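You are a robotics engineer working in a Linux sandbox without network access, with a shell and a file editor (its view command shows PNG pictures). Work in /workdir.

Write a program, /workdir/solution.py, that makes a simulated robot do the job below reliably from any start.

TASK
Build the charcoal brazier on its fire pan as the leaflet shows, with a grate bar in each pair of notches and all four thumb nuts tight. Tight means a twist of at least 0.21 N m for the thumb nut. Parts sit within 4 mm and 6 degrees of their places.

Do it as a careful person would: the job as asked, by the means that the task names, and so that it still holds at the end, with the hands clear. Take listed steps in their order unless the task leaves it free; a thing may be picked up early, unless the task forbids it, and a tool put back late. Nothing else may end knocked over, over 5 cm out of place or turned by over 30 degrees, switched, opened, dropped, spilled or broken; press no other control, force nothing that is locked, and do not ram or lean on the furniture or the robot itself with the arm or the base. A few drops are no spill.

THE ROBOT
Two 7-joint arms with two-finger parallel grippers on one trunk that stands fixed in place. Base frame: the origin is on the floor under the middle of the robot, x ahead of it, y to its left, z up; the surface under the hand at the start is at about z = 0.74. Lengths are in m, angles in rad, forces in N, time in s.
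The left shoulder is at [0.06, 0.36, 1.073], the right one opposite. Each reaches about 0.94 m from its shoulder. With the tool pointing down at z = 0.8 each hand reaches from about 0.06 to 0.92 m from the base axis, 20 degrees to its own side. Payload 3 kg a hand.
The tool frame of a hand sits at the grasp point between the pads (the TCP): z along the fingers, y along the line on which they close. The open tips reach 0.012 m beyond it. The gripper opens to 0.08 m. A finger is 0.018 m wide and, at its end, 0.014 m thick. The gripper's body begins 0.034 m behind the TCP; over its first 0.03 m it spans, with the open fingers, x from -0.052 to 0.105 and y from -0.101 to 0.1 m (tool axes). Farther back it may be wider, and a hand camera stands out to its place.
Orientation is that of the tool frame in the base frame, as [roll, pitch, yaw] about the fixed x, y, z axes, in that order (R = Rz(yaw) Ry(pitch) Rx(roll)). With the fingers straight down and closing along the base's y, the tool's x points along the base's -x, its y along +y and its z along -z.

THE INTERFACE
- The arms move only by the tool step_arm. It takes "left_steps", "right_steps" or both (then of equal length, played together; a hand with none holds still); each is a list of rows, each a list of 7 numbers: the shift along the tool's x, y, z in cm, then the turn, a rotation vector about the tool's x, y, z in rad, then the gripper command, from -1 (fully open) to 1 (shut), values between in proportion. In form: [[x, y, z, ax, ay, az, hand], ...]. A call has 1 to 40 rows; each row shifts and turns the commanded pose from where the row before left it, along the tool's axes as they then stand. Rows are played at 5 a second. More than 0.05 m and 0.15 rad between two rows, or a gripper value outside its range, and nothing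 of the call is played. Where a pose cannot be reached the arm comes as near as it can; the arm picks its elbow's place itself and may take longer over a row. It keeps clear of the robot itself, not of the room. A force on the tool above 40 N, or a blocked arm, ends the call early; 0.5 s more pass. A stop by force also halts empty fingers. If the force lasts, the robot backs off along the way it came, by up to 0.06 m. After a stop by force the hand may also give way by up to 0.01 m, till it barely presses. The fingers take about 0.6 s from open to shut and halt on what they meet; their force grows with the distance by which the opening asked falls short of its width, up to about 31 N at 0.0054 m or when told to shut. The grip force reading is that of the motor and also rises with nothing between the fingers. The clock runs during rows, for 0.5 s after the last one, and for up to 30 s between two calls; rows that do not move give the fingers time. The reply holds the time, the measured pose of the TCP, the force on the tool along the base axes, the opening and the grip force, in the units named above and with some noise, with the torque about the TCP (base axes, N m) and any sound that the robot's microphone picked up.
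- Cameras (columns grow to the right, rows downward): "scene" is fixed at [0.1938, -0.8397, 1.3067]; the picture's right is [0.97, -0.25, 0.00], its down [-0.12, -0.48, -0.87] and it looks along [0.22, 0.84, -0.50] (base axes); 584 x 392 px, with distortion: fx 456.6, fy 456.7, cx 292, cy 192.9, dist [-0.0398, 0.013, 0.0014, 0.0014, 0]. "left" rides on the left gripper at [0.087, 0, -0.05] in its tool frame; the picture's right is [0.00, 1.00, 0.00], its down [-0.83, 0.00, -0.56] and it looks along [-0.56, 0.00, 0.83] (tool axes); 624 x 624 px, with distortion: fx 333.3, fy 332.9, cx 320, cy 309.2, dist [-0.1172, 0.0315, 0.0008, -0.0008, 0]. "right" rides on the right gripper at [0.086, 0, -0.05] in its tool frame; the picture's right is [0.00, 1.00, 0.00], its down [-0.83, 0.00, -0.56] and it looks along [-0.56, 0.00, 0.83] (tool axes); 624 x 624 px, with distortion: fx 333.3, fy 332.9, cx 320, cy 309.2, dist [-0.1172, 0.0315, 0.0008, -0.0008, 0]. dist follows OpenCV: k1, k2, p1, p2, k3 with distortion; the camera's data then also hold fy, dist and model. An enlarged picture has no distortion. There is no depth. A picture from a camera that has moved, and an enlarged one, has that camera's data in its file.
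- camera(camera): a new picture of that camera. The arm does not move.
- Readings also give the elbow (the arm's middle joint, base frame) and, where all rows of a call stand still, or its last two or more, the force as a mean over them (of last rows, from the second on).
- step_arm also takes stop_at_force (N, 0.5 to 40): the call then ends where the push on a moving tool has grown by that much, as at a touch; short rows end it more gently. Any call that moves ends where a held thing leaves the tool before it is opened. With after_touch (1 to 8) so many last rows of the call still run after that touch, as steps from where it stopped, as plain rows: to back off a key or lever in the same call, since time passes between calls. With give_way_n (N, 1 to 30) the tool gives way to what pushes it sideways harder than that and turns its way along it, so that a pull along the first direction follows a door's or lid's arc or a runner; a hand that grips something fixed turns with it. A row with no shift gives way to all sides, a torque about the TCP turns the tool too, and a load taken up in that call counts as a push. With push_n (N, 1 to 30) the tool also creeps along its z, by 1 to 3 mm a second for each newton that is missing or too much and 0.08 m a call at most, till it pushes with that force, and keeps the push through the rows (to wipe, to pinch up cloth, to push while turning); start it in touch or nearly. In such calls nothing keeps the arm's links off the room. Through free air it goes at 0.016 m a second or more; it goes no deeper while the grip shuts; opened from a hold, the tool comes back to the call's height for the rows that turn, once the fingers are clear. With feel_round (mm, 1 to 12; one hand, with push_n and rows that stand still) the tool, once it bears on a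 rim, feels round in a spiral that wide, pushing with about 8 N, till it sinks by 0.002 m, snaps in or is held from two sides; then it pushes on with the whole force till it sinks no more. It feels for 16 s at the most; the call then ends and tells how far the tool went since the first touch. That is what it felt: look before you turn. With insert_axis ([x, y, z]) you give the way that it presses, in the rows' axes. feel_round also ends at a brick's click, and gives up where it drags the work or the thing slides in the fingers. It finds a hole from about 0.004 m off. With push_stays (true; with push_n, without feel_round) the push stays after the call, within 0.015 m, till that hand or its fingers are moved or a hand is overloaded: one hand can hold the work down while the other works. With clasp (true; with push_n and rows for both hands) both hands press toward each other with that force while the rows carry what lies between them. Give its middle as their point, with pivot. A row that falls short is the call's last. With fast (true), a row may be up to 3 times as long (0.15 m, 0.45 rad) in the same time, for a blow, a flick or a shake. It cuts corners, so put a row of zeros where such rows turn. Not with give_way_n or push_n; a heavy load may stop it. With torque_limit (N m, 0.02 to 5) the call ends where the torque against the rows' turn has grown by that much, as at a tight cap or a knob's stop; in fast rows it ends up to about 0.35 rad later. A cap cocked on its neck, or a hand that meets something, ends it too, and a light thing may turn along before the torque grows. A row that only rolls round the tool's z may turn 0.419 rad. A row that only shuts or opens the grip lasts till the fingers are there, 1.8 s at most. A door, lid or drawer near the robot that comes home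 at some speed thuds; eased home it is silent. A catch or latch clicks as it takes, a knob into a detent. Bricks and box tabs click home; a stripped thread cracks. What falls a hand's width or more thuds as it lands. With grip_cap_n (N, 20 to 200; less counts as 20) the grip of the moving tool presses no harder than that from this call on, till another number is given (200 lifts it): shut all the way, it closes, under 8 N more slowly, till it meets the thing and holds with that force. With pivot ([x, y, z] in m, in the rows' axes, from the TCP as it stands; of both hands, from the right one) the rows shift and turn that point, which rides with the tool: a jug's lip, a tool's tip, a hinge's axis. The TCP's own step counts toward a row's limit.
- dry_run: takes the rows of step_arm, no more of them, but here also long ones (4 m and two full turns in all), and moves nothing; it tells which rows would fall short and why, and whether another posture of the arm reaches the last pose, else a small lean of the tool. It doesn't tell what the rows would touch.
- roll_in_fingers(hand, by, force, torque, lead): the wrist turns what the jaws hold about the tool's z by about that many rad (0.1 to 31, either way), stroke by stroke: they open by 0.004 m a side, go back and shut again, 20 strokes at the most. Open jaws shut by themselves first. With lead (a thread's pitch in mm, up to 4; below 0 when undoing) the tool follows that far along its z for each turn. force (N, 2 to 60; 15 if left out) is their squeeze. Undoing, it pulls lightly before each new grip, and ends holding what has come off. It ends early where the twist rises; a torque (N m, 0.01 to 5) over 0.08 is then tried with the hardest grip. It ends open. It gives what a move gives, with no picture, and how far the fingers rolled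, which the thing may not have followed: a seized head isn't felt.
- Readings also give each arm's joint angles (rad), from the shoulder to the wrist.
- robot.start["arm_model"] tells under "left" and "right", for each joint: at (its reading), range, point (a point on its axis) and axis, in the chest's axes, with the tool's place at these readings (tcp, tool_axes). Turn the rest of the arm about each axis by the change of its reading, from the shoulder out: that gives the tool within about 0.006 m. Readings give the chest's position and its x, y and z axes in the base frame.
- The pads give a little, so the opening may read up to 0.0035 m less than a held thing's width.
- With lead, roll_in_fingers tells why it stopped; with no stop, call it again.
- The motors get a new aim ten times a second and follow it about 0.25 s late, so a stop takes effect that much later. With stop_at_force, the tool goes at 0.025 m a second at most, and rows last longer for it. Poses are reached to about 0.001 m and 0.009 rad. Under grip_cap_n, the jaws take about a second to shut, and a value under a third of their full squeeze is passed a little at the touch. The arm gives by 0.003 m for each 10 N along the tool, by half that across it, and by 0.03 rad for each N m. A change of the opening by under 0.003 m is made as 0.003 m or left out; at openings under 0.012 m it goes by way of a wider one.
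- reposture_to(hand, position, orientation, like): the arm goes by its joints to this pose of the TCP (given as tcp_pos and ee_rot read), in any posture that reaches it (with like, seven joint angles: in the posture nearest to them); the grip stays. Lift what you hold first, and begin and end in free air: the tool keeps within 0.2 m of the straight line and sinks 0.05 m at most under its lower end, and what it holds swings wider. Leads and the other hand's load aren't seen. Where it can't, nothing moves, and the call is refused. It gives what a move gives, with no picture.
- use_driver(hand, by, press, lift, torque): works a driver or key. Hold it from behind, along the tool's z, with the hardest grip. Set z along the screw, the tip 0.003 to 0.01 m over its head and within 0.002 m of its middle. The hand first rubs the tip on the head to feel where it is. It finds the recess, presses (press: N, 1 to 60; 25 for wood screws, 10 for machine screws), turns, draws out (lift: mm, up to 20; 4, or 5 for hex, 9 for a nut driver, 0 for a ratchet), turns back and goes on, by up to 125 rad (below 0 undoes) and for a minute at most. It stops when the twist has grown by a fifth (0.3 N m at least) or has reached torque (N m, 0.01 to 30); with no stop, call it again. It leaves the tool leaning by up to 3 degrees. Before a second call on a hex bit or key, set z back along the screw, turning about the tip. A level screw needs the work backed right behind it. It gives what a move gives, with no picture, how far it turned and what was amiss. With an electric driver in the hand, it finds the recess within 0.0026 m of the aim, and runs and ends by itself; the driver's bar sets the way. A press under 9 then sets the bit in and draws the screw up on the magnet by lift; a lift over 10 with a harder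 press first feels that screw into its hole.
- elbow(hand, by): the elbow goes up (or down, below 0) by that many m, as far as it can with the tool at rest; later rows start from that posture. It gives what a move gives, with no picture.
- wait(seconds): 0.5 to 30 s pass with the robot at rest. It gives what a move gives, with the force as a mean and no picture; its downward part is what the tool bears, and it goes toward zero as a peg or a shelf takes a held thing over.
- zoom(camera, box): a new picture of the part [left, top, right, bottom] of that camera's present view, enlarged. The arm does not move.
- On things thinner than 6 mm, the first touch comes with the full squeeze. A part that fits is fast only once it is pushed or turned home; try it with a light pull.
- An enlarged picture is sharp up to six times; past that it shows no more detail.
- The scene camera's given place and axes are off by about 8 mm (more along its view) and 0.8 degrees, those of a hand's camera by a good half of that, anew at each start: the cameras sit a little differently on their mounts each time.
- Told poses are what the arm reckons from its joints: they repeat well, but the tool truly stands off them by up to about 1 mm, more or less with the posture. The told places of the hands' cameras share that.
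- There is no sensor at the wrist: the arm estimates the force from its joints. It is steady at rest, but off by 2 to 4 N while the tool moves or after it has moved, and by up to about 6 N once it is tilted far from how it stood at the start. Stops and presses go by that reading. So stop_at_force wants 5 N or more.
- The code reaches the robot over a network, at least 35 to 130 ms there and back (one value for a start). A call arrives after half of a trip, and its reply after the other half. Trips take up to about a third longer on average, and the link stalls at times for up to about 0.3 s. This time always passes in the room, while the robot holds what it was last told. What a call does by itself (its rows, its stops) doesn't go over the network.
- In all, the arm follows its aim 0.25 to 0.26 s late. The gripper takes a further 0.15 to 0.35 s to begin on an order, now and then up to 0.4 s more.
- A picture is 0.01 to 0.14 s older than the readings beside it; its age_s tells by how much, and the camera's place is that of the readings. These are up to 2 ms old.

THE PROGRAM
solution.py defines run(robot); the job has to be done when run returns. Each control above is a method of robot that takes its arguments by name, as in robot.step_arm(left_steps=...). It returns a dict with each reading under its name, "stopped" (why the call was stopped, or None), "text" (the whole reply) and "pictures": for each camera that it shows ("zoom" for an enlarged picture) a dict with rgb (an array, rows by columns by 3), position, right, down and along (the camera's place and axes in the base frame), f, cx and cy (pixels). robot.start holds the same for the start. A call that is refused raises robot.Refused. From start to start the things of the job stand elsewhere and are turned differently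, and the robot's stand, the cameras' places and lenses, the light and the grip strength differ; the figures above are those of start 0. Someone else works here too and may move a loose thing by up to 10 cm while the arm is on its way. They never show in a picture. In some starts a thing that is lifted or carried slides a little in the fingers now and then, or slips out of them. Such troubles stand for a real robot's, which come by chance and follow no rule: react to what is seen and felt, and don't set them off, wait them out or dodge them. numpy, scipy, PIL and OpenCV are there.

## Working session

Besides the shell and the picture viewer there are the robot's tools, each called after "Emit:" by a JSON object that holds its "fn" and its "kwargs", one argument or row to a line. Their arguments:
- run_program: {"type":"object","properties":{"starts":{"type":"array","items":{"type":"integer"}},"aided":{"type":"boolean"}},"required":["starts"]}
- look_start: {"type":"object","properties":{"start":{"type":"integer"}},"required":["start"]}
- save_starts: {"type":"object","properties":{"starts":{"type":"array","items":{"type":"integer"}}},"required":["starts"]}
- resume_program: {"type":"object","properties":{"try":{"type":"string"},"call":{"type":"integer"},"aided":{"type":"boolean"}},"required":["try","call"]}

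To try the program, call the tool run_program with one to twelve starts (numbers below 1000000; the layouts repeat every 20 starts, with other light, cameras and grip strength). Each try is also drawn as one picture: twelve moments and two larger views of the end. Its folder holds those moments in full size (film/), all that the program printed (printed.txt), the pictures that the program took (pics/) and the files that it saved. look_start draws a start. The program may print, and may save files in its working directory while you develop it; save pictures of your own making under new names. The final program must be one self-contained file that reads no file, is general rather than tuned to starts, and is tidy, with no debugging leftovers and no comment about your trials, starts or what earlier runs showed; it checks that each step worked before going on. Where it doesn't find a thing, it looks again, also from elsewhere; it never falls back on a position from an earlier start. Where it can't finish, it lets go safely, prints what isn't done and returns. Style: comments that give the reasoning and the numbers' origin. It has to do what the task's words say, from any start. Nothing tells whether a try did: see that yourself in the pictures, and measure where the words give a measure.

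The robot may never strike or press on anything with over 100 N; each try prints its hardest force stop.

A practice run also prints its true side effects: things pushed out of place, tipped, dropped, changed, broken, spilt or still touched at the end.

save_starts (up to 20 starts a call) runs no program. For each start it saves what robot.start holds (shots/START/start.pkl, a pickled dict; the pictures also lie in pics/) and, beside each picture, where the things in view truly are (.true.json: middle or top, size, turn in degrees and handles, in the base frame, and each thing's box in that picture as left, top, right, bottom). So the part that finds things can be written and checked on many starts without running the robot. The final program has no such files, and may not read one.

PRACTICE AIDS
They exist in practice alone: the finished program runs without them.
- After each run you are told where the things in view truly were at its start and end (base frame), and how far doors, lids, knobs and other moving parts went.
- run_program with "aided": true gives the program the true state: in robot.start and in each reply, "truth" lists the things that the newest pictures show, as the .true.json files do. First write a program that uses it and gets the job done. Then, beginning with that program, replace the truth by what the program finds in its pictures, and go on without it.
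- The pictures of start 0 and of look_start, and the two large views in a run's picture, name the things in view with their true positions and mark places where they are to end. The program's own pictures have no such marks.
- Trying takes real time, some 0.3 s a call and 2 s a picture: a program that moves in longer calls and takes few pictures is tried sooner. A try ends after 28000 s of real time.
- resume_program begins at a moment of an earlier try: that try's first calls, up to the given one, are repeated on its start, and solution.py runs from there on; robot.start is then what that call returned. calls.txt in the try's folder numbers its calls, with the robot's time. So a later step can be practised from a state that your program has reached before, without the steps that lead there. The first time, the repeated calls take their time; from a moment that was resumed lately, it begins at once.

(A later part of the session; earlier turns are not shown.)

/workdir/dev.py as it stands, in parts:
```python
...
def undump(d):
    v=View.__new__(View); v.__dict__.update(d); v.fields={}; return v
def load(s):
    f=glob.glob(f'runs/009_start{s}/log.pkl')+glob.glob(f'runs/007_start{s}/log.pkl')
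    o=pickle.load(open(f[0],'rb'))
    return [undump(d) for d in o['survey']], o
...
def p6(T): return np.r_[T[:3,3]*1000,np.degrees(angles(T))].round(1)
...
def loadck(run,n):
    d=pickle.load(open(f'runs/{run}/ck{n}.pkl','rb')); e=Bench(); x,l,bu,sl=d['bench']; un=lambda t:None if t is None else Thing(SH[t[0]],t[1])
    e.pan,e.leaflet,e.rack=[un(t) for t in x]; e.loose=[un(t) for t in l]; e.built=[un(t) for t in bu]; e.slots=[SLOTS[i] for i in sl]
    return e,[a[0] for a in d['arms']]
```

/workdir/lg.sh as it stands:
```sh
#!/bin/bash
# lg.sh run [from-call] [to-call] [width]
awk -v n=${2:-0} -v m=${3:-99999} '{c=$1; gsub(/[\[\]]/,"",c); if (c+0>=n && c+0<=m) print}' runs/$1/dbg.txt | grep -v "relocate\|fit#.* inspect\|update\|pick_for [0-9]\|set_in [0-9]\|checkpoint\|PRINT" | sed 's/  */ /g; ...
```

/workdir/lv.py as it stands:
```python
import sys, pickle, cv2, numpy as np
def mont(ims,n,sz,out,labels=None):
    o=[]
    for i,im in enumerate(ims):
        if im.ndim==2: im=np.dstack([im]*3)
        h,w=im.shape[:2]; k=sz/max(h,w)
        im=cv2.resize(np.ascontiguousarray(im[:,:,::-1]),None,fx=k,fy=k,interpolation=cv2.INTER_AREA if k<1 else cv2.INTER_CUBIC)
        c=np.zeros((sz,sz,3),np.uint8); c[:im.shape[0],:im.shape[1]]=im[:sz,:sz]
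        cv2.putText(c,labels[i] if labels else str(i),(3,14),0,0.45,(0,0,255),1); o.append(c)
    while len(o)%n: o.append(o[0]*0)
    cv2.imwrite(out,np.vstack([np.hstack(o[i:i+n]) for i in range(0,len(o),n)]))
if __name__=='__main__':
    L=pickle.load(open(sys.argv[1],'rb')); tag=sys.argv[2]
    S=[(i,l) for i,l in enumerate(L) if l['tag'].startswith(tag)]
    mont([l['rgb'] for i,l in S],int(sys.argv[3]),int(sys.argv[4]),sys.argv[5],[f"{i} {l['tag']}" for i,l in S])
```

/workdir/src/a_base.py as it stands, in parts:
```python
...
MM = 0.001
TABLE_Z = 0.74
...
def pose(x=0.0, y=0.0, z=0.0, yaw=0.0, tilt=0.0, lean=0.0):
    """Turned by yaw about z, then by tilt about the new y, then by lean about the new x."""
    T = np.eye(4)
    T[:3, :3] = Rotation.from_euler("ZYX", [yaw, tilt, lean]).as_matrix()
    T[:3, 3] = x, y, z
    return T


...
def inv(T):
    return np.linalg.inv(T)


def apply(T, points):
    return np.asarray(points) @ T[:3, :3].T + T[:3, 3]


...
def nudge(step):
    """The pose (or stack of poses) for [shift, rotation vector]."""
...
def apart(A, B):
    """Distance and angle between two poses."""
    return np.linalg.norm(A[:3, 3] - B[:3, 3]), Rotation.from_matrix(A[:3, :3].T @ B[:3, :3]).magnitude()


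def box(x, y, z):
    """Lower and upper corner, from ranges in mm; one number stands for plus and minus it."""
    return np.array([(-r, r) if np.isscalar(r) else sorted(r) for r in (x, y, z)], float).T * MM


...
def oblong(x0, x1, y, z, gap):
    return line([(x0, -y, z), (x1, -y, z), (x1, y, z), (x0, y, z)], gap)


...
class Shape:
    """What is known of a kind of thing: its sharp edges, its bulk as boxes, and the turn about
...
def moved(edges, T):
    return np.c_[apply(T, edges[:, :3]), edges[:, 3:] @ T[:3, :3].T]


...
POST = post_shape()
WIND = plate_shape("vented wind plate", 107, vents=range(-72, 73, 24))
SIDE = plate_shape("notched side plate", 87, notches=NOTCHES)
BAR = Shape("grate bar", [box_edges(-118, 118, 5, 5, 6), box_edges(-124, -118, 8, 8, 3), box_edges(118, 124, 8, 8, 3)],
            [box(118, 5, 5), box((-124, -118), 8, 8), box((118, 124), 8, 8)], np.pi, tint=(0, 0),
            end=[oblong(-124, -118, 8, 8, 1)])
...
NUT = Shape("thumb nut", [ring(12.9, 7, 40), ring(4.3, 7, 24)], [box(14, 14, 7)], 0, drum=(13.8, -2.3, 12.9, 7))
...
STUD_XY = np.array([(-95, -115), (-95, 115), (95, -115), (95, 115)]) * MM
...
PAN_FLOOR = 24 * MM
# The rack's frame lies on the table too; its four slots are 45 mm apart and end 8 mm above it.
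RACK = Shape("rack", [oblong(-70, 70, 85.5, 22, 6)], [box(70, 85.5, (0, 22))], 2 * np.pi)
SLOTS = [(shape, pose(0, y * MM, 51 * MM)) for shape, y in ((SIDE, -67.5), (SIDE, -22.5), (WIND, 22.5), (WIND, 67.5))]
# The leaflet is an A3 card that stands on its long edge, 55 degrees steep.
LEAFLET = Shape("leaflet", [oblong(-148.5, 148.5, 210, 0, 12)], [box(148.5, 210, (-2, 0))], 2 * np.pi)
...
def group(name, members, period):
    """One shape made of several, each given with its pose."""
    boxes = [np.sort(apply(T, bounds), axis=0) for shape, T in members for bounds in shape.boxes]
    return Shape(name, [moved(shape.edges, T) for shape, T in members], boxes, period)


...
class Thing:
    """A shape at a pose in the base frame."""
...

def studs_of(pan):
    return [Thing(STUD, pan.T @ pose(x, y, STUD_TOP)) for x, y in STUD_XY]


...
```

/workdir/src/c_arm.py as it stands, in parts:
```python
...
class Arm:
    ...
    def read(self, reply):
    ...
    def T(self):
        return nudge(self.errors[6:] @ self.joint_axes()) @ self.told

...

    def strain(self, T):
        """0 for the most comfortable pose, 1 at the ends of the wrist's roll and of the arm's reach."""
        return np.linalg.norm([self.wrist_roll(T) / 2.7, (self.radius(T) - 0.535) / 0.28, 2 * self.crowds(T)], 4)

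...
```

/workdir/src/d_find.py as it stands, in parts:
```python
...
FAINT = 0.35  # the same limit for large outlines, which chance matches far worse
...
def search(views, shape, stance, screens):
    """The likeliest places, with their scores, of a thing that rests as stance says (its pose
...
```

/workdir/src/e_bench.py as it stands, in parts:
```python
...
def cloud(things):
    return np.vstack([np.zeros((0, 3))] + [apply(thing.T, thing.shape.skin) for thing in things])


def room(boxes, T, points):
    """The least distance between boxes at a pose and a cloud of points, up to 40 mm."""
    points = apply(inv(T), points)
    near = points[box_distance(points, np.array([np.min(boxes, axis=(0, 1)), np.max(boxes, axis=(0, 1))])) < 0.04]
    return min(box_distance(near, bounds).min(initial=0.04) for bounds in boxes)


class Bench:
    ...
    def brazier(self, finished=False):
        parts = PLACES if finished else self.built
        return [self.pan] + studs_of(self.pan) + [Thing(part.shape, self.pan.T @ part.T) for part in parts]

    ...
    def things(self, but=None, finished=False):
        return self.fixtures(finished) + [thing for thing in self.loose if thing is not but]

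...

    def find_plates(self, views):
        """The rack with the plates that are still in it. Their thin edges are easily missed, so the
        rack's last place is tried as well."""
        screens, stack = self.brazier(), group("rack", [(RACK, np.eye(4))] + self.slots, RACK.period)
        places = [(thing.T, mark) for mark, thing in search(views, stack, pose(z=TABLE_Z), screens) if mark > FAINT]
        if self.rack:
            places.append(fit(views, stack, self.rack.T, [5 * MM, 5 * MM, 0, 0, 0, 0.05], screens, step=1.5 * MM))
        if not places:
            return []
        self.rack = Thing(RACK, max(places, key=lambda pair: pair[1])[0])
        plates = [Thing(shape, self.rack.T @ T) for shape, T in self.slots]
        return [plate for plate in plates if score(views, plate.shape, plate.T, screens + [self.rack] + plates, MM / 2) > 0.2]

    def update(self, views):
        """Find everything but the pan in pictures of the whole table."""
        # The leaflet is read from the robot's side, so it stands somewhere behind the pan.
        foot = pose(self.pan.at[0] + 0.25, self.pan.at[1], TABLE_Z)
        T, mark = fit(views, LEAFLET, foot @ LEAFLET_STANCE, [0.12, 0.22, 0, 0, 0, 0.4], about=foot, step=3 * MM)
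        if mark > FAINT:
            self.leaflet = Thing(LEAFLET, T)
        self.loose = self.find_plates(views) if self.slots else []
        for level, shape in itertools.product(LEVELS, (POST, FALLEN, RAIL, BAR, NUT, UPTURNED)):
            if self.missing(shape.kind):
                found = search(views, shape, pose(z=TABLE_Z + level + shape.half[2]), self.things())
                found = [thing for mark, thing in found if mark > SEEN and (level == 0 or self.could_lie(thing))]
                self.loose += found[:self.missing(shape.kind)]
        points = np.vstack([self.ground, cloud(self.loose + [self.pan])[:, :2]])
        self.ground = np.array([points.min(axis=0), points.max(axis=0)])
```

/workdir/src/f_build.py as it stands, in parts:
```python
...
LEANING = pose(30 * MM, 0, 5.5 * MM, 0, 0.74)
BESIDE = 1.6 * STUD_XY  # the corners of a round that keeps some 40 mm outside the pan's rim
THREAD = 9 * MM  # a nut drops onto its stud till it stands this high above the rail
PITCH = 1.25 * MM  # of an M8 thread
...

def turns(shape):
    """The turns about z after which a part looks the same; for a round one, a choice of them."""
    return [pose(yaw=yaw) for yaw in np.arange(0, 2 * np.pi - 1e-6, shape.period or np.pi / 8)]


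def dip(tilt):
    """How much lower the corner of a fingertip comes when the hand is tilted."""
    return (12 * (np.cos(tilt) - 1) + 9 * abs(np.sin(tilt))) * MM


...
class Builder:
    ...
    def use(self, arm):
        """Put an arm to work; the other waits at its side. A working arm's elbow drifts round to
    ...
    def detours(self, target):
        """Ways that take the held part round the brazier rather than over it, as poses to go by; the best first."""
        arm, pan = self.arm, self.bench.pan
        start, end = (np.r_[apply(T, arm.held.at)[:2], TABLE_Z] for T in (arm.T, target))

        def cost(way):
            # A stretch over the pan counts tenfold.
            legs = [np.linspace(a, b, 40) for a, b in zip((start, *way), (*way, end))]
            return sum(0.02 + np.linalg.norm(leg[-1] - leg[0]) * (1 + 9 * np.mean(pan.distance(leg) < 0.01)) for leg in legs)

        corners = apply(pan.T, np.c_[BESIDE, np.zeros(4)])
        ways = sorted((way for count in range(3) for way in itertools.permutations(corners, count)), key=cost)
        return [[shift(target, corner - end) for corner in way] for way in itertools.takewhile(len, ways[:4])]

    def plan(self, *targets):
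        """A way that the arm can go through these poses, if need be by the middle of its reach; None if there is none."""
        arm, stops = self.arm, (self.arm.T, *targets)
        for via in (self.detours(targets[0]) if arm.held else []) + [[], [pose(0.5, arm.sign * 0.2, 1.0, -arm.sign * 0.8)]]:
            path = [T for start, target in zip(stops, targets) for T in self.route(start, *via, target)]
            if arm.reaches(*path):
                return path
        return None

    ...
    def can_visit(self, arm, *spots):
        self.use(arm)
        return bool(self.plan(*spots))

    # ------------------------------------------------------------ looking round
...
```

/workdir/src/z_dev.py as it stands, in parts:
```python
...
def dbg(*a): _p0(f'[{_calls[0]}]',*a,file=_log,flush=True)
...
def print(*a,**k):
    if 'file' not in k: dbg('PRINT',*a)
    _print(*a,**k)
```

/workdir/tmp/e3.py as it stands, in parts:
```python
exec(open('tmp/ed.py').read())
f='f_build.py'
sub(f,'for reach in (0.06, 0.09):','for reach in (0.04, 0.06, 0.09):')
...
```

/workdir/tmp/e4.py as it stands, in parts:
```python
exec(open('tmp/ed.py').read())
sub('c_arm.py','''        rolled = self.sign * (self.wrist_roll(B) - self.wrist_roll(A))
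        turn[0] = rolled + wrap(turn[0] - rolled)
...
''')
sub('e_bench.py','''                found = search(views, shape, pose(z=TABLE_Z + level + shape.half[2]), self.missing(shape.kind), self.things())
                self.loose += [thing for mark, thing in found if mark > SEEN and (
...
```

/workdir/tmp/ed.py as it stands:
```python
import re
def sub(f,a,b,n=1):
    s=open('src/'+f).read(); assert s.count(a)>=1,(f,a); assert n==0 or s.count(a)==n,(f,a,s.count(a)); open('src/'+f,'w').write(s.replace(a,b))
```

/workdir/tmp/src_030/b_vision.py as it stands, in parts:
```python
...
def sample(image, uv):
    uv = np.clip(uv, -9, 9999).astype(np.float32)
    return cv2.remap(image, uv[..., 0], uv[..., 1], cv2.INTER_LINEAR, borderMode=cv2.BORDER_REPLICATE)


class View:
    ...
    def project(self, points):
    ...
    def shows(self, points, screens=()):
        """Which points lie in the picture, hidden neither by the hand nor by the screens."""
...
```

Emit:
{"fn": "run_program", "kwargs": {
  "starts": [1],
  "aided": true
}}

```text
start 1: the program ran to its end; ended at 190 s after 127 calls; force stops 2, the hardest at 40 N; side effects: brazier notched on the floor; picture: runs/034_start1/film.png
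truly, at the start (base frame, m): grooved post middle [0.4, -0.129, 0.785], turned -32.0 degrees; grate bar middle [0.293, 0.426, 0.748], turned -84.0 degrees; grooved post middle [0.393, -0.263, 0.785], turned 95.0 degrees; grate bar middle [0.338, 0.405, 0.748], turned -90.0 degrees; grooved post middle [0.406, -0.359, 0.785], turned -45.0 degrees; grate bar middle [0.387, 0.39, 0.748], turned 93.0 degrees; grooved post middle [0.313, -0.241, 0.785], turned -63.0 degrees; grate bar middle [0.43, 0.422, 0.748], turned -88.0 degrees; vented wind plate middle [0.556, -0.218, 0.791], turned -89.0 degrees; notched side plate middle [0.466, -0.219, 0.791], turned -89.0 degrees; top rail middle [0.478, 0.408, 0.744], turned -94.0 degrees; vented wind plate middle [0.601, -0.217, 0.791], turned -89.0 degrees; notched side plate middle [0.511, -0.218, 0.791], turned -89.0 degrees; top rail middle [0.654, 0.467, 0.744], turned 142.0 degrees; thumb nut middle [0.602, 0.273, 0.747], turned -60.0 degrees; thumb nut middle [0.601, 0.119, 0.747], turned -126.0 degrees
truly, at the end (base frame, m): grate bar middle [0.293, 0.426, 0.748], turned -84.0 degrees; grate bar middle [0.338, 0.405, 0.748], turned -90.0 degrees; grooved post middle [0.406, -0.359, 0.785], turned -45.0 degrees; grate bar middle [0.387, 0.39, 0.748], turned 93.0 degrees; grate bar middle [0.476, 0.422, 0.748], turned -88.0 degrees; vented wind plate middle [0.556, -0.218, 0.791], turned -89.0 degrees; notched side plate middle [0.383, -0.618, 0.001], turned 91.0 degrees; top rail middle [0.508, 0.408, 0.744], turned -94.0 degrees; vented wind plate middle [0.601, -0.217, 0.791], turned -89.0 degrees; notched side plate middle [0.511, -0.218, 0.791], turned -89.0 degrees; top rail middle [0.656, 0.459, 0.744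], turned 145.0 degrees; thumb nut middle [0.602, 0.273, 0.747], turned -60.0 degrees; thumb nut middle [0.601, 0.119, 0.747], turned -126.0 degrees
rail op 0.05 tilt 0 n 8 z 0.6 [-3. -1.  8.] [2. 2. 5.] None hand [-19.  -24.2  -0.3   0. ] part [-19. -24.   0.  -3.] 0
rail op 0.05 tilt 0.5 n 8 z 0.3 [-1. -1.  6.] [-1.  1.  2.] None hand [21.6 27.3 -7.9  0. ] part [ 4.  4.  0. -2.] 0
rail op 0.05 tilt 0.5 n 15 z 0.2 [-11.  -3.  24.] [ 7.  6. 22.] None hand [-14.8 -19.9  -0.1   0.1] part [-12. -17.   0.   0.] 0
rail op 0.0 tilt 0 n 15 z 0.2 [-6. -0. 14.] [-6. -5. 17.] None hand [21.5 23.5  0.   0.2] part [22. 24.  0.  8.] 0
rail op 0.0 tilt 0.5 n 15 z 0.2 [-7. -4. 18.] [-4.  1. 18.] None hand [ 26.9 -16.8  -0.3   0. ] part [ 26. -15.   0.  -1.] 0
rail op 0.0 tilt 0.25 n 15 z 0.1 [-5. -1. 15.] [ 5. -4. 15.] None hand [-20.5  19.1   0.    0. ] part [-19.  20.   0.   1.] 0
rail op 0.05 tilt 0 n 12 z 0.2 [-3. -0. 12.] [-1.  0. 13.] None hand [30.6  0.3  0.   0. ] part [30.  0.  0.  0.] 0
bar op 0.05 tilt 0 n 8 z 0.2 [-2. -0.  5.] [-3. -0.  8.] None hand [25.7  0.  -0.1 -0.1] part [25.  0.  0.  0.] 0
bar op 0.05 tilt 0.5 n 12 z 0.2 [ 3.  1. 10.] [ 1. -1.  0.] stopped in row 8 (left hand): the force on the tool passed its limit at 40 N (the readings are from after the stop) hand [-31.4  -0.8 -12.9   0. ] part [0. 0. 0. 0.] 0
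bar op 0.05 tilt 0.5 n 12 z 0.2 [ 2. -0. -0.] [-6.  0. 18.] None hand [21.8  0.2  0.1 -0.1] part [21.  0.  0.  0.] 0
w 0.0021
down [ 419.1 -500.   830.8   17.1    2.     0.3] [-2.4 -1.8  8.8] None 0
open [ 419. -497.  783. -163.    0.    0.] 4
regrip 0.0026 [ -0.1  -0.3 -34.6 179.7  -0.   -0.3] 0
flat [ 383. -618.    1.   91.    0.    0.] 90
side plate op 0.05 tilt 0 n 8 z -7.0 [-1.  0.  0.] [0. 1. 0.] None hand [-39.9  -0.2 -27.   11.6] part [0. 0. 0. 0.] 90
```

```bash
cd /workdir; grep -a "leant" runs/0[23]*/dbg.txt | sed 's/  */ /g' | cut -c1-230 | head -20; ./lg.sh 032_start1 845 868 200
```

```text
runs/025_start6/dbg.txt:[508] step_arm left p [ 0.2977 -0.3355 0.9026] F [2.1, 1.4, 1.3] w 0.0799 | the left forearm leant on something, up to 12 N stops so far: 1 stopped in row 10 (left hand): the arm was blocked (arm near the o
runs/032_start1/dbg.txt:[863] step_arm right p [0.2922 0.4275 0.7598] F [-0.1, 1.0, 1.6] w 0.0224 | the right wrist leant on something, up to 12 N
runs/032_start1/dbg.txt:[864] step_arm right p [0.2923 0.4265 0.7581] F [1.0, 1.6, 2.3] w 0.0099 | the right wrist leant on something, up to 12 N
runs/032_start1/dbg.txt:[865] step_arm right p [0.2927 0.4263 0.7824] F [-0.2, 0.8, -2.2] w 0.0099 | the right wrist leant on something, up to 7 N
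runs/032_start109/dbg.txt:[1143] step_arm left p [0.3419 0.2831 0.7687] F [-1.2, 0.1, -1.1] w 0.0096 | the left forearm leant on something, up to 40 N hardest press of base, trunk or arm so far: 35 N stops so far: 1 stopped in row
runs/032_start109/dbg.txt:[1144] step_arm left p [0.342 0.2831 0.7687] F [-1.2, 0.0, 0.9] w 0.0197 | the left forearm leant on something, up to 9 N hardest press of base, trunk or arm so far: 35 N stops so far: 1
[848] inspect None
[851] unwind right
[852] dry shunt right: row 4, 5 (row 4: the arm is stretched; short by 0.017 m and 0.035 rad; no clear posture reaches the last pose from here)
[853] dry shunt right: row 6, 7 (row 6: the arm is stretched; short by 0.016 m and 0.017 rad; no clear posture reaches the last pose from here)
[863] step_arm right p [0.2922 0.4275 0.7598] F [-0.1, 1.0, 1.6] w 0.0224 | the right wrist leant on something, up to 12 N
[864] step_arm right p [0.2923 0.4265 0.7581] F [1.0, 1.6, 2.3] w 0.0099 | the right wrist leant on something, up to 12 N
[865] step_arm right p [0.2927 0.4263 0.7824] F [-0.2, 0.8, -2.2] w 0.0099 | the right wrist leant on something, up to 7 N
[865] take right grate bar [293.8 426.7 96.3] w 0.0099 g 21.4 F [-0.2 0.8 -2.2]
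[865] detours [[[299.0, -74.0]]] 4
[867] step_arm right p [0.293 0.4259 0.8668] F [-0.1, 2.4, 0.0] w 0.0 | the held thing left the tool; the commanded pose is now the measured one
[867] set_down TROUBLE the grate bar slipped out of the fingers
[867] shunt TROUBLE the grate bar slipped out of the fingers
[867] pick_for TROUBLE the grate bar slipped out of the fingers
```

```bash
cd /workdir; awk '{c=$1; gsub(/[\[\]]/,"",c); if (c+0>=1120 && c+0<=1160) print}' runs/032_start109/dbg.txt | sed 's/  */ /g' | cut -c1-420; grep -a "take right grate" runs/032_start1/dbg.txt | tail -2
```

```text
[1122] unwind left 0s
[1123] dry shunt left: row 3, 4 (row 3: joint 2, 4 at its end; short by 0.031 m and 0.14 rad; another posture of the arm reaches the last pose)
[1124] dry shunt left: row 4, 5 (row 4: joint 2, 4 at its end; short by 0.029 m and 0.07 rad; another posture of the arm reaches the last pose)
[1125] dry shunt left: row 4, 5 (row 4: the arm would meet the robot's body; short by 0.021 m and 0.105 rad; another posture of the arm reaches the
[1126] dry shunt left: row 5, 6 (row 5: the arm would meet the robot's body; short by 0.024 m and 0.07 rad; another posture of the arm reaches the 
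[1127] dry shunt left: row 4, 5 (row 4: joint 2, 4 at its end; short by 0.04 m and 0.192 rad; another posture of the arm reaches the last pose)
[1128] dry shunt left: row 5, 6 (row 5: joint 2, 4 at its end; short by 0.035 m and 0.105 rad; another posture of the arm reaches the last pose)
[1133] fit#190 relocate grate bar 0.82 [ 0. -0. 0. -0. 0. 0.]
[1135] fit#191 relocate grate bar 0.83 [0. 0.1 0. 0. 0. 0. ]
[1139] take left grate bar [285.3 333.4 91.1] w 0.0096 g 32.9 F [-2.5 -0.1 -4.6] q [-0.7 -1.4 2.1 2.9 1.5 1.1 -1.8] 0s
[1139] detours [] 0 0s
[1143] step_arm left p [0.3419 0.2831 0.7687] F [-1.2, 0.1, -1.1] w 0.0096 | the left forearm leant on something, up to 40 N hardest press of base, trunk or arm so far: 35 N stops so far: 1 stopped in row 19 (left hand): the arm was blocked (forearm on something outside); the commanded pose is now the measured one
[1143] lower 10.9 [] [-4.3 0.2 10.2 0.3 -0.7 0. ] [-1.2 0.1 -1.1] 0s
[1144] step_arm left p [0.342 0.2831 0.7687] F [-1.2, 0.0, 0.9] w 0.0197 | the left forearm leant on something, up to 9 N hardest press of base, trunk or arm so far: 35 N stops so far: 1
[1145] set_down [340. 284.2 748. 135. 0. 0. ] 0s
[1145] shunt True grate bar [285.3 333.4 748. 91.1 0. 0. ] 1s
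[1148] unwind right 0s
[1149] pick_for 1s
[1156] measure_pan [451.2 8.8 -0.1] [0.65, 0.57, 0.69, 0.54] #195 0s
[1159] fit#196 relocate grate bar 0.79 [-4. -1.3 0. 0.1 0. 0. ]
[931] take right grate bar [313.4 427.   96.8] w 0.0099 g 21.9 F [-0.1 -0.1 -2.3] q [ 1.2  1.3  0.2  0.7 -0.2  1.1 -0.4] 0s
[997] take right grate bar [308.2 416.   94.8] w 0.0099 g 22.2 F [-0.9  0.6 -1.7] q [ 1.1  1.2  0.2  0.9 -0.2  1.  -0.3] 0s
```

```bash
cd /workdir; cat > tmp/el.py <<'E'
from dev import *
import re
st=pickle.load(open('shots/1/start.pkl','rb'))
def pts(side,q):
    m=st['arm_model'][side]; T=pose(*st['chest position']); P=[]
    for axis,point,turn in zip(m['axis'],m['point'],np.array(q)-m['at']):
        P.append(apply(T,point)); T=T@pose(*point)@nudge(np.r_[0,0,0,np.array(axis)*turn])@inv(pose(*point))
    return np.array(P+[apply(T,m['tcp'])])
if __name__=='__main__':
  print(pts('left',[-0.7,-1.4,2.1,2.9,1.5,1.1,-1.8]).round(3)); print(pts('left',[0,-0.16,-0.89,2.11,-0.14,1.14,0.12]).round(3)); print(pts('right',[1.2,1.3,0.2,0.7,-0.2,1.1,-0.4]).round(3))
  Z=[]
  for f in sorted(glob.glob('runs/03*/dbg.txt')):
    for l in open(f):
        m=re.search(r'\] take (left|right) (\w+).* q \[(.*?)\]',l)
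        if m:
            q=np.array(m.group(3).split(),float); P=pts(m.group(1),q); Z.append((P[3,2].round(2),f[5:-8],l.split()[0],m.group(1),m.group(2),P[3].round(2),P[-1].round(2),q))
  Z.sort(key=lambda z:z[0]); print(np.percentile([z[0] for z in Z],[1,5,10,25,50]))
  for z in Z[:12]: print(*z)
  for n in sorted(glob.glob('runs/032_start1/pics/86[0-3]_right.json')):
    j=json.load(open(n)); al=np.array(j['along']); dn=np.array(j['down']); z=0.83*al-0.56*dn; x=-0.56*al-0.83*dn; tcp=np.array(j['position'])-0.086*x+0.05*z; print(n[-14:],tcp,z,tcp-0.21*z)
E
./py tmp/el.py
```

```text
[[ 0.06   0.36   1.073]
 [ 0.06   0.36   1.073]
 [-0.178  0.159  1.127]
 [-0.138  0.1    1.086]
 [ 0.213  0.202  0.94 ]
 [ 0.213  0.202  0.94 ]
 [ 0.295  0.277  0.859]
 [ 0.293  0.329  0.773]]
[[0.06  0.36  1.073]
 [0.06  0.36  1.073]
 [0.01  0.36  1.385]
 [0.061 0.424 1.393]
 [0.312 0.713 1.306]
 [0.312 0.713 1.306]
 [0.371 0.778 1.199]
 [0.371 0.778 1.099]]
[[ 0.06  -0.36   1.073]
 [ 0.06  -0.36   1.073]
 [ 0.17  -0.076  1.158]
 [ 0.163 -0.05   1.08 ]
 [ 0.267  0.32   0.999]
 [ 0.267  0.32   0.999]
 [ 0.288  0.411  0.897]
 [ 0.289  0.417  0.797]]
[1.0947 1.18   1.217  1.29   1.33  ]
1.08 032_start1 [931] right grate [ 0.16 -0.05  1.08] [0.29 0.42 0.8 ] [ 1.2  1.3  0.2  0.7 -0.2  1.1 -0.4]
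1.09 030_start13 [869] left grate [-0.21  0.17  1.09] [0.24 0.32 0.78] [-0.4 -1.4  2.1  3.   1.5  1.3 -1.6]
1.09 032_start109 [1139] left grate [-0.14  0.1   1.09] [0.29 0.33 0.77] [-0.7 -1.4  2.1  2.9  1.5  1.1 -1.8]
1.09 032_start109 [1486] left thumb [0.2  0.07 1.09] [ 0.29 -0.37  0.75] [ 1.   1.3  0.5  0.9 -0.5  1.1 -0.6]
1.1 032_start1 [865] right grate [ 0.25 -0.09  1.1 ] [0.27 0.43 0.78] [ 0.8  1.3  0.7  1.2 -0.8  0.4 -3.3]
1.11 030_start7 [751] left grate [0.15 0.05 1.11] [0.28 0.45 0.79] [-1.6 -1.4  1.8  3.   1.8  1.6  0. ]
1.11 032_start1 [997] right grate [ 0.19 -0.06  1.11] [0.34 0.39 0.79] [ 1.1  1.2  0.2  0.9 -0.2  1.  -0.3]
1.12 030_start10 [817] right grate [ 0.25 -0.1   1.12] [0.29 0.42 0.8 ] [ 0.8  1.2  0.6  1.3 -0.9  0.3 -3.1]
1.12 030_start15 [778] right grate [ 0.21 -0.07  1.12] [0.34 0.38 0.81] [ 1.   1.2  0.4  0.9 -0.4  1.1 -0.1]
1.12 032_start10 [770] right grate [ 0.25 -0.1   1.12] [0.29 0.42 0.8 ] [ 0.8  1.2  0.6  1.3 -0.9  0.3 -3. ]
1.14 030_start11 [184] right thumb [ 0.29 -0.14  1.14] [0.59 0.21 0.79] [ 0.7  1.1  0.2  1.1 -0.2  0.9  0.9]
1.14 030_start4 [959] left grate [0.09 0.04 1.14] [0.28 0.33 0.79] [-1.4 -1.3  1.8  3.   1.8  1.8  0. ]
```

```bash
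cd /workdir; grep -a "find_plates" runs/03*/dbg.txt | sed 's/  */ /g; s/runs.//; s/.dbg.txt:/ /; s/find_plates rack//' | cut -c1-90; sed -n '/def loadck/,/^def [a-z]*(/p' dev.py; ./lg.sh 032_start102 597 800 150 | grep -v "inspect\|unwind"
```

```text
030_start1 [230] fit#12  0.55 [ 0.1 0.5 0. -0.1 0. 0. ]
030_start1 [421] fit#51  0.52 [-0.4 -0.4 0. -0.1 0. 0. ]
030_start1 [470] fit#58  0.54 [0.1 0.5 0. 0.1 0. 0. ]
030_start1 [519] fit#65  0.55 [0.1 0.1 0. 0. 0. 0. ]
030_start1 [568] fit#72  0.52 [-0.4 -0.8 0. -0. 0. 0. ]
030_start1 [617] fit#79  0.53 [ 0.6 0.3 0. -0. 0. 0. ]
030_start1 [666] fit#86  0.56 [-0.1 0.4 0. 0. 0. 0. ]
030_start1 [715] fit#93  0.52 [-0.5 -0.3 0. -0. 0. 0. ]
030_start10 [188] fit#8  0.57 [ 0.3 -0. 0. -0.1 0. 0. ]
030_start11 [333] fit#32  0.57 [-0.1 0.2 0. 0. 0. 0. ]
030_start13 [396] fit#45  0.56 [-0.1 0.6 0. -0. 0. 0. ]
030_start4 [255] fit#26  0.53 [-0.1 0.2 0. -0. 0. 0. ]
030_start4 [423] fit#62  0.55 [-0.1 -1. 0. 0. 0. 0. ]
032_start102 [215] fit#16  0.55 [0. 0. 0. 0. 0. 0.]
032_start102 [646] fit#98  0.18 [-0.1 -6.4 0. -0.8 0. 0. ]
032_start102 [785] fit#124  0.24 [ 0.4 -2.6 0. 1.1 0. 0. ]
032_start102 [862] fit#139  0.28 [-0.2 -6.4 0. 0. 0. 0. ]
032_start109 [213] fit#16  0.56 [0.3 0.3 0. 0. 0. 0. ]
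032_start109 [280] fit#29  0.57 [-0.5 -0.4 0. -0. 0. 0. ]
032_start109 [434] fit#62  0.58 [ 0.2 0.2 0. -0. 0. 0. ]
032_start109 [586] fit#89  0.57 [0.2 0.1 0. 0. 0. 0. ]
032_start112 [267] fit#30  0.54 [0.2 0.3 0. 0. 0. 0. ]
032_start112 [596] fit#96  0.23 [-0.8 0.2 0. 0.7 0. 0. ]
032_start112 [719] fit#120  0.26 [ 0.2 -6.2 0. -0.3 0. 0. ]
032_start112 [836] fit#144  0.10 [ 6. -0.2 0. 0.4 0. 0. ]
032_start112 [913] fit#159  0.15 [-5.8 -1.4 0. -1.2 0. 0. ]
032_start112 [990] fit#174  0.12 [ 1.2 -2.6 0. -1.5 0. 0. ]
032_start112 [1067] fit#189  0.15 [-0.3 3.4 0. 1.8 0. 0. ]
032_start116 [407] fit#59  0.52 [-0.2 0.1 -0. 0. 0. 0. ]
032_start116 [522] fit#83  0.52 [-0.2 -0.2 0. 0.1 0. 0. ]
032_start116 [637] fit#107  0.43 [ 0.4 0.2 0. -0. 0. 0. ]
032_start116 [758] fit#131  0.37 [ 0.3 0.3 0. -0.1 0. 0. ]
032_start116 [875] fit#155  0.35 [ 0.1 0.2 0. -0.5 0. 0. ]
032_start116 [992] fit#179  0.41 [0.1 1.6 0. 0.1 0. 0. ]
032_start116 [1107] fit#203  0.35 [0. 0.2 0. 0.1 0. 0. ]
032_start117 [344] fit#46  0.57 [ 0.1 0.3 0. -0. 0. 0. ]
032_start117 [390] fit#53  0.57 [-0.3 -0.4 0. 0.1 0. 0. ]
032_start117 [436] fit#60  0.56 [ 0.1 0.2 0. -0. 0. 0. ]
032_start117 [491] fit#68  0.56 [ 0.1 0.4 0. -0. 0. 0. ]
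032_start117 [537] fit#75  0.57 [-0.9 -1.1 0. -0. 0. 0. ]
032_start117 [583] fit#82  0.56 [ 0.6 0.3 0. -0.1 0. 0. ]
032_start117 [635] fit#90  0.57 [-0.1 0.3 0. -0. 0. 0. ]
def loadck(run,n):
    d=pickle.load(open(f'runs/{run}/ck{n}.pkl','rb')); e=Bench(); x,l,bu,sl=d['bench']; un=lambda t:None if t is None else Thing(SH[t[0]],t[1])
    e.pan,e.leaflet,e.rack=[un(t) for t in x]; e.loose=[un(t) for t in l]; e.built=[un(t) for t in bu]; e.slots=[SLOTS[i] for i in sl]
    return e,[a[0] for a in d['arms']]
[597] fit#92 held 0.78 [-2.4 -38.8] -> [-1.1 1.2 -43.4 0.1 0.2 0. ]
[597] fit#93 held 0.68 [-2.4 -38.8] -> [-0.3 1.2 -42.4 0.1 -0.8 -0. ]
[597] set_in TROUBLE the notched side plate has slid in the fingers
[597] detours [[[348.0, 196.0], [348.0, -172.0]]] 4
[598] detours [[[348.0, 196.0], [348.0, -172.0]]] 4
[602] lower 22.4 [] [0.3 0.3 22.4 -0.4 0.2 -0. ] [0.3 0. -0.4]
[604] lower 22.5 [] [-0.2 -0.4 22.5 0.1 -0. -0. ] [0. -0.9 1.6]
[606] lower 22.2 [] [-0.1 -1.1 22.2 0.1 -0. -0. ] [-1. 0.5 2.1]
[608] lower 22.2 [] [-0.4 -0.1 22.2 0.1 -0. -0. ] [1.5 -0.2 0.5]
[610] set_down [498.3 -292.6 791. 100.1 0. 0. ]
[620] measure_pan [499.6 9.1 -0.1] [0.75, 0.74, 0.51, 0.51] #97
[646] fit#98 find_plates rack 0.18 [-0.1 -6.4 0. -0.8 0. 0. ]
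[696] measure_pan [499.8 9.2 -0. ] [0.74, 0.62, 0.73, 0.58] #112
[713] take right notched side plate [490.7 -293.5 100. ] w 0.0024 g 24.8 F [0.7 0.4 -1.1]
[713] detours [[[345.0, -174.0], [346.0, 194.0]]] 4
[716] true in hand [-2.6 0. -38.5] tilt 0
[718] fit#116 held 0.75 [-2.5 -39.2] -> [-2.9 1. -40.1 -0. 1.7 -0. ]
[718] fit#117 held 0.75 [-2.5 -39.2] -> [-5.3 0.9 -44.4 -0.1 4.7 -0. ]
[718] detours [] 0
[737] probe 0 75.2 [0.5 0.7 0.4]
[739] lower 0.4 [] [-0. -0.4 0.4 -0.1 0. -0.2] [0.6 -0.6 1.6]
[750] pick_for TROUBLE no notched side plate was found that can be taken
[759] measure_pan [499.9 9. -0.1] [0.73, 0.7, 0.49, 0.5] #123
[785] fit#124 find_plates rack 0.24 [0.4 -2.6 0. 1.1 0. 0. ]
```

```bash
cd /workdir; cat > tmp/rk.py <<'E'
from dev import *
V,name,T,fr,scr,about,step,R,m=pickle.load(open('runs/032_start102/fit124.pkl','rb'))
V=[undump(v) for v in V]
ims=[]
for v in V:
    if v.shows(R[:3,3][None])[0]:
        xs,ys=np.arange(-130,130,0.6)*MM,np.arange(-130,130,0.6)*MM
        P=np.dstack(np.meshgrid(xs,ys)+(np.full((len(ys),len(xs)),0.022),))
        im=sample(v.rgb,v.project(apply(R,P.reshape(-1,3)).reshape(P.shape))); im=((im/255.)**0.7*255).astype(np.uint8)
        for e in RACK.edges: cv2.circle(im,(int((e[0]/MM+130)/0.6),int((e[1]/MM+130)/0.6)),1,(0,255,255),-1)
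        ims.append(im)
cv2.imwrite('tmp/m.png',np.hstack(ims[:3])[:,:,::-1]); print(len(ims))
E
./py tmp/rk.py
```

```text
4
```

View /workdir/tmp/m.png

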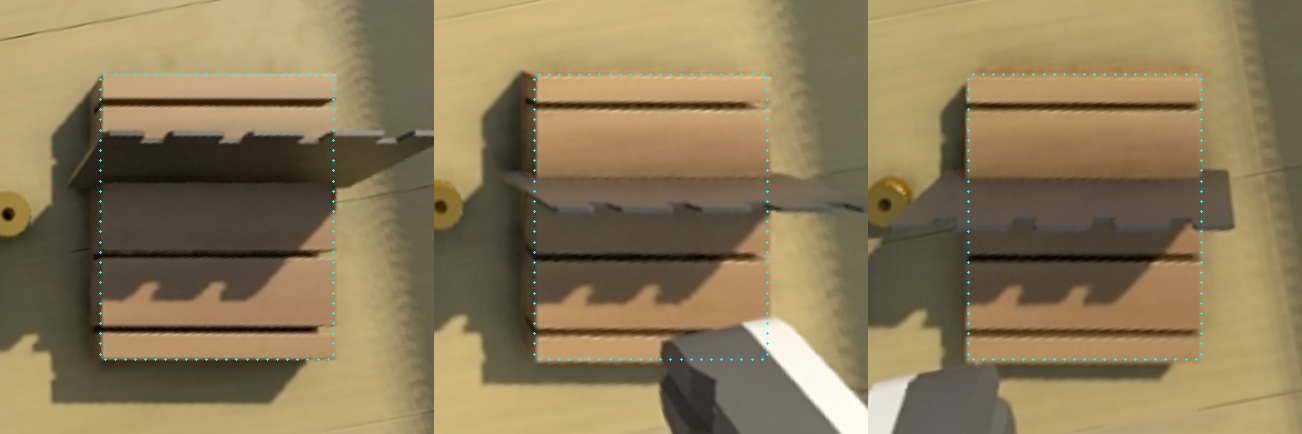

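```bash
cd /workdir; rm -rf tmp/src_032; cp -r src tmp/src_032; cat > tmp/e1.py <<'E'
import sys; sys.path.insert(0,'tmp')
from ed import sub
sub('a_base.py','''# The rack's frame lies on the table too; its four slots are 45 mm apart and end 8 mm above it.
RACK = Shape("rack", [oblong(-70, 70, 85.5, 22, 6)], [box(70, 85.5, (0, 22))], 2 * np.pi)
SLOTS = [(shape, pose(0, y * MM, 51 * MM)) for shape, y in ((SIDE, -67.5), (SIDE, -22.5), (WIND, 22.5), (WIND, 67.5))]
''','''# The rack's frame lies on the table too; its four slots are 4 mm wide, 45 mm apart and end 8 mm above it.
SLOTS = [(shape, pose(0, y * MM, 51 * MM)) for shape, y in ((SIDE, -67.5), (SIDE, -22.5), (WIND, 22.5), (WIND, 67.5))]
RACK = Shape("rack", [oblong(-70, 70, 85.5, 22, 6)] + [moved(oblong(-70, 70, 2, 22, 6), pose(0, T[1, 3])) for _, T in SLOTS],
             [box(70, 85.5, (0, 22))], np.pi)
''')
a=open('src/e_bench.py').read(); i=a.index('    def find_plates'); j=a.index('    def update')
sub('e_bench.py',a[i:j],'''    def find_plates(self, views):
        """The rack with the plates that are still in it. Full, it shows by their edges, nearly empty by its slots."""
        screens, stack = self.brazier(), group("rack", [(RACK, np.eye(4))] + self.slots, 2 * np.pi)
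        racks = [thing for shape in (stack, RACK) for _, thing in search(views, shape, pose(z=TABLE_Z), screens)[:1]]
        T, mark = max((fit(views, stack, rack.T @ pose(yaw=yaw), [5 * MM, 5 * MM, 0, 0, 0, 0.05], screens, step=1.5 * MM)
                       for rack in filter(None, racks + [self.rack]) for yaw in (0, np.pi)),
                      key=lambda match: match[1], default=(None, 0))
        if mark < FAINT:
            return []
        self.rack = Thing(RACK, T)
        return [Thing(shape, T @ slot) for shape, slot in self.slots]

''')
E
./py tmp/e1.py; cat > tmp/rk2.py <<'E'
from dev import *
import re,time
_fit=fit; marks=[]
def fit(*a,**k):
    r=_fit(*a,**k)
    if sys._getframe(1).f_code.co_name=='<genexpr>': marks.append((round(r[1],2),*p6(r[0])[[0,1,3]].round().tolist()))
    return r
for run,call,n in (('032_start102',646,98),('032_start102',785,124),('032_start102',862,139),('032_start112',596,96),('032_start112',719,120),('032_start112',836,144),('032_start116',758,131),('032_start116',1107,203),('032_start117',344,46),('030_start4',255,26)):
    ck=max(c for c in (int(re.findall(r'ck(\d+)',f)[0]) for f in glob.glob(f'runs/{run}/ck*.pkl')) if c<call)
    e,_=loadck(run,ck); V,name,T,fr,scr,about,step,R,m=pickle.load(open(f'runs/{run}/fit{n:03d}.pkl','rb')); V=[undump(v) for v in V]
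    marks.clear(); t=time.time(); e.find_plates(V); print(run,call,len(e.slots),round(m,2),p6(R)[[0,1,3]].round(),marks,round(time.time()-t))
E
./py tmp/rk2.py
```

```text
032_start102 646 2 0.18 [ 558. -282.  -81.] [] 14
032_start102 785 1 0.24 [ 555. -283.  -80.] [] 13
032_start102 862 1 0.28 [ 549. -284.  -80.] [] 13
032_start112 596 2 0.23 [ 530. -161. -106.] [] 13
032_start112 719 2 0.26 [ 524. -159. -106.] [] 13
032_start112 836 2 0.1 [ 522. -165. -106.] [] 14
032_start116 758 4 0.37 [ 496. -183.  -83.] [] 17
032_start116 1107 4 0.35 [ 498. -183.  -83.] [] 17
032_start117 344 4 0.57 [ 534. -207. -105.] [] 17
030_start4 255 4 0.53 [ 488. -123. -114.] [] 17
```

```bash
cd /workdir; sed -i 's/^for run,call,n in/import dev; dev.fit=fit\nfor run,call,n in/' tmp/rk2.py; ./py tmp/rk2.py | sed 's/\.0//g'
```

```text
032_start102 646 2 0.18 [ 558. -282.  -81.] [(06, 648, 683, 0), (02, 651, 680, -177), (0.17, 564, -278, 98), (0.29, 564, -281, -80), (0.29, 564, -281, -80), (0.19, 564, -281, 99)] 13
032_start102 785 1 0.24 [ 555. -283.  -80.] [(0.43, 556, -284, -80), (0.31, 555, -278, 100), (0.34, 556, -284, 101), (0.43, 556, -283, -80), (0.43, 556, -284, -80), (0.33, 555, -281, 100)] 13
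032_start102 862 1 0.28 [ 549. -284.  -80.] [(0.43, 556, -282, -79), (0.36, 556, -284, 100), (0.36, 556, -284, 100), (0.43, 556, -282, -80), (0.43, 556, -282, -80), (0.36, 556, -283, 100)] 13
032_start112 596 2 0.23 [ 530. -161. -106.] [(0.2, 375, 518, -88), (0.16, 370, 513, 90), (0.17, 529, -159, 73), (0.35, 530, -160, -106), (0.35, 529, -161, -107), (0.17, 530, -160, 73)] 13
032_start112 719 2 0.26 [ 524. -159. -106.] [(0.29, 373, 513, -88), (0.13, 372, 520, 94), (0.16, 531, -158, 73), (0.3, 530, -162, -106), (0.29, 530, -161, -106), (0.17, 528, -166, 74)] 14
032_start112 836 2 0.1 [ 522. -165. -106.] [(0.21, 377, 441, -90), (0.15, 372, 438, 92), (0.21, 522, -160, 73), (0.27, 521, -165, -106), (0.31, 523, -159, -107), (0.2, 524, -155, 73)] 13
032_start116 758 4 0.37 [ 496. -183.  -83.] [(0.39, 496, -184, -83), (0.19, 495, -178, 97), (0.15, 323, 368, 93), (0.18, 323, 363, -89), (0.39, 496, -183, -82), (0.19, 494, -183, 98)] 17
032_start116 1107 4 0.35 [ 498. -183.  -83.] [(0.38, 498, -183, -83), (0.19, 497, -180, 97), (0.14, 327, 360, 91), (0.17, 322, 363, -90), (0.38, 498, -183, -83), (0.17, 497, -183, 99)] 17
032_start117 344 4 0.57 [ 534. -207. -105.] [(0.6, 534, -207, -105), (0.22, 535, -206, 74), (0.22, 536, -202, 74), (0.6, 534, -207, -105), (0.6, 534, -207, -105), (0.22, 536, -204, 75)] 18
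030_start4 255 4 0.53 [ 488. -123. -114.] [(0.55, 488, -123, -114), (0.19, 489, -119, 66), (0.17, 485, -123, 68), (0.55, 488, -123, -114), (0.55, 487, -123, -114), (0.2, 488, -123, 66)] 17
```

```bash
cd /workdir; cat > tmp/e2.py <<'E'
import sys; sys.path.insert(0,'tmp')
from ed import sub
def between(f,x,y):
    a=open('src/'+f).read(); i=a.index(x); return a[i:a.index(y,i)]
sub('e_bench.py',between('e_bench.py','    def find_plates','    def update'),'''    def find_plates(self, views):
        """The plates that are still in the rack. Full, it shows by their edges; emptier, only faintly and by its
        slots, so then it is sought near its last place, from which it can have been moved by 0.1 m."""
        screens, stack = self.brazier(), group("rack", [(RACK, np.eye(4))] + self.slots, 2 * np.pi)
        racks = [rack for shape in (stack, RACK) for _, rack in search(views, shape, pose(z=TABLE_Z), screens)[:2]]
        if self.rack:
            racks = [self.rack] + [rack for rack in racks if apart(rack.T, self.rack.T)[0] < 0.12]
        T, mark = max((fit(views, stack, rack.T @ turn, [5 * MM, 5 * MM, 0, 0, 0, 0.05], screens, step=1.5 * MM)
                       for rack in racks for turn in turns(RACK)), key=lambda match: match[1], default=(None, 0))
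        if mark < FAINT / (2 if self.rack else 1):
            return []
        self.rack = Thing(RACK, T)
        return [Thing(shape, T @ slot) for shape, slot in self.slots]

''')
t=between('f_build.py','def turns(shape)','def dip(')
sub('f_build.py',t,'')
sub('a_base.py','def studs_of(pan)',t+'def studs_of(pan)')

# wrist
sub('c_arm.py','''    def strain(self, T):''','''    def wrist_room(self, T, points):
        """The room of the wrist's housing, which stands out 0.15 m toward the elbow and 0.13 m to a side.
        It clears the brazier by itself while the hand points straight down."""
        toward = apply(inv(T), self.shoulder)
        return room([box((-50, 150), 130, (150, 270))], T @ pose(yaw=np.arctan2(toward[1], toward[0])), points)

    def strain(self, T):''')
sub('f_build.py','''        self.use(arm)
        return bool(self.plan(*spots))
''','''        obstacles = cloud(self.bench.things())
        if any(arm.wrist_room(T, obstacles) < 5 * MM for T in spots):
            return False
        self.use(arm)
        return bool(self.plan(*spots))
''')

# detours
sub('f_build.py','BESIDE = 1.6 * STUD_XY  # the corners of a round that keeps some 40 mm outside the pan\'s rim\n',
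 'BESIDE = 1.6 * STUD_XY[3]  # this far from the pan\'s middle a part hangs some 40 mm outside its rim\n')
sub('f_build.py','''        """Ways that take the held part round the brazier rather than over it, as poses to go by; the best first."""
        arm, pan = self.arm, self.bench.pan
''','''        """Ways that take the held part round behind the brazier rather than over it, as poses to go by; the best
        first. In front the table's edge is too near. Plates and rails are too long for the lane."""
        arm, pan = self.arm, self.bench.pan
''')
sub('f_build.py','''        corners = apply(pan.T, np.c_[BESIDE, np.zeros(4)])
''','''        corners = apply(pan.T, [[BESIDE[0], side * BESIDE[1], 0] for side in (1, -1)])
''')
sub('f_build.py','''        for via in (self.detours(targets[0]) if arm.held else []) + [[], [pose(0.5, arm.sign * 0.2, 1.0, -arm.sign * 0.8)]]:
''','''        detours = self.detours(targets[0]) if arm.held and arm.held.shape.kind in (POST, BAR, NUT) else []
        for via in detours + [[], [pose(0.5, arm.sign * 0.2, 1.0, -arm.sign * 0.8)]]:
''')
E
./py tmp/e2.py; grep -n "def turns" -A3 src/*.py
```

```text
src/a_base.py:274:def turns(shape):
src/a_base.py-275-    """The turns about z after which a part looks the same; for a round one, a choice of them."""
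src/a_base.py-276-    return [pose(yaw=yaw) for yaw in np.arange(0, 2 * np.pi - 1e-6, shape.period or np.pi / 8)]
src/a_base.py-277-
```

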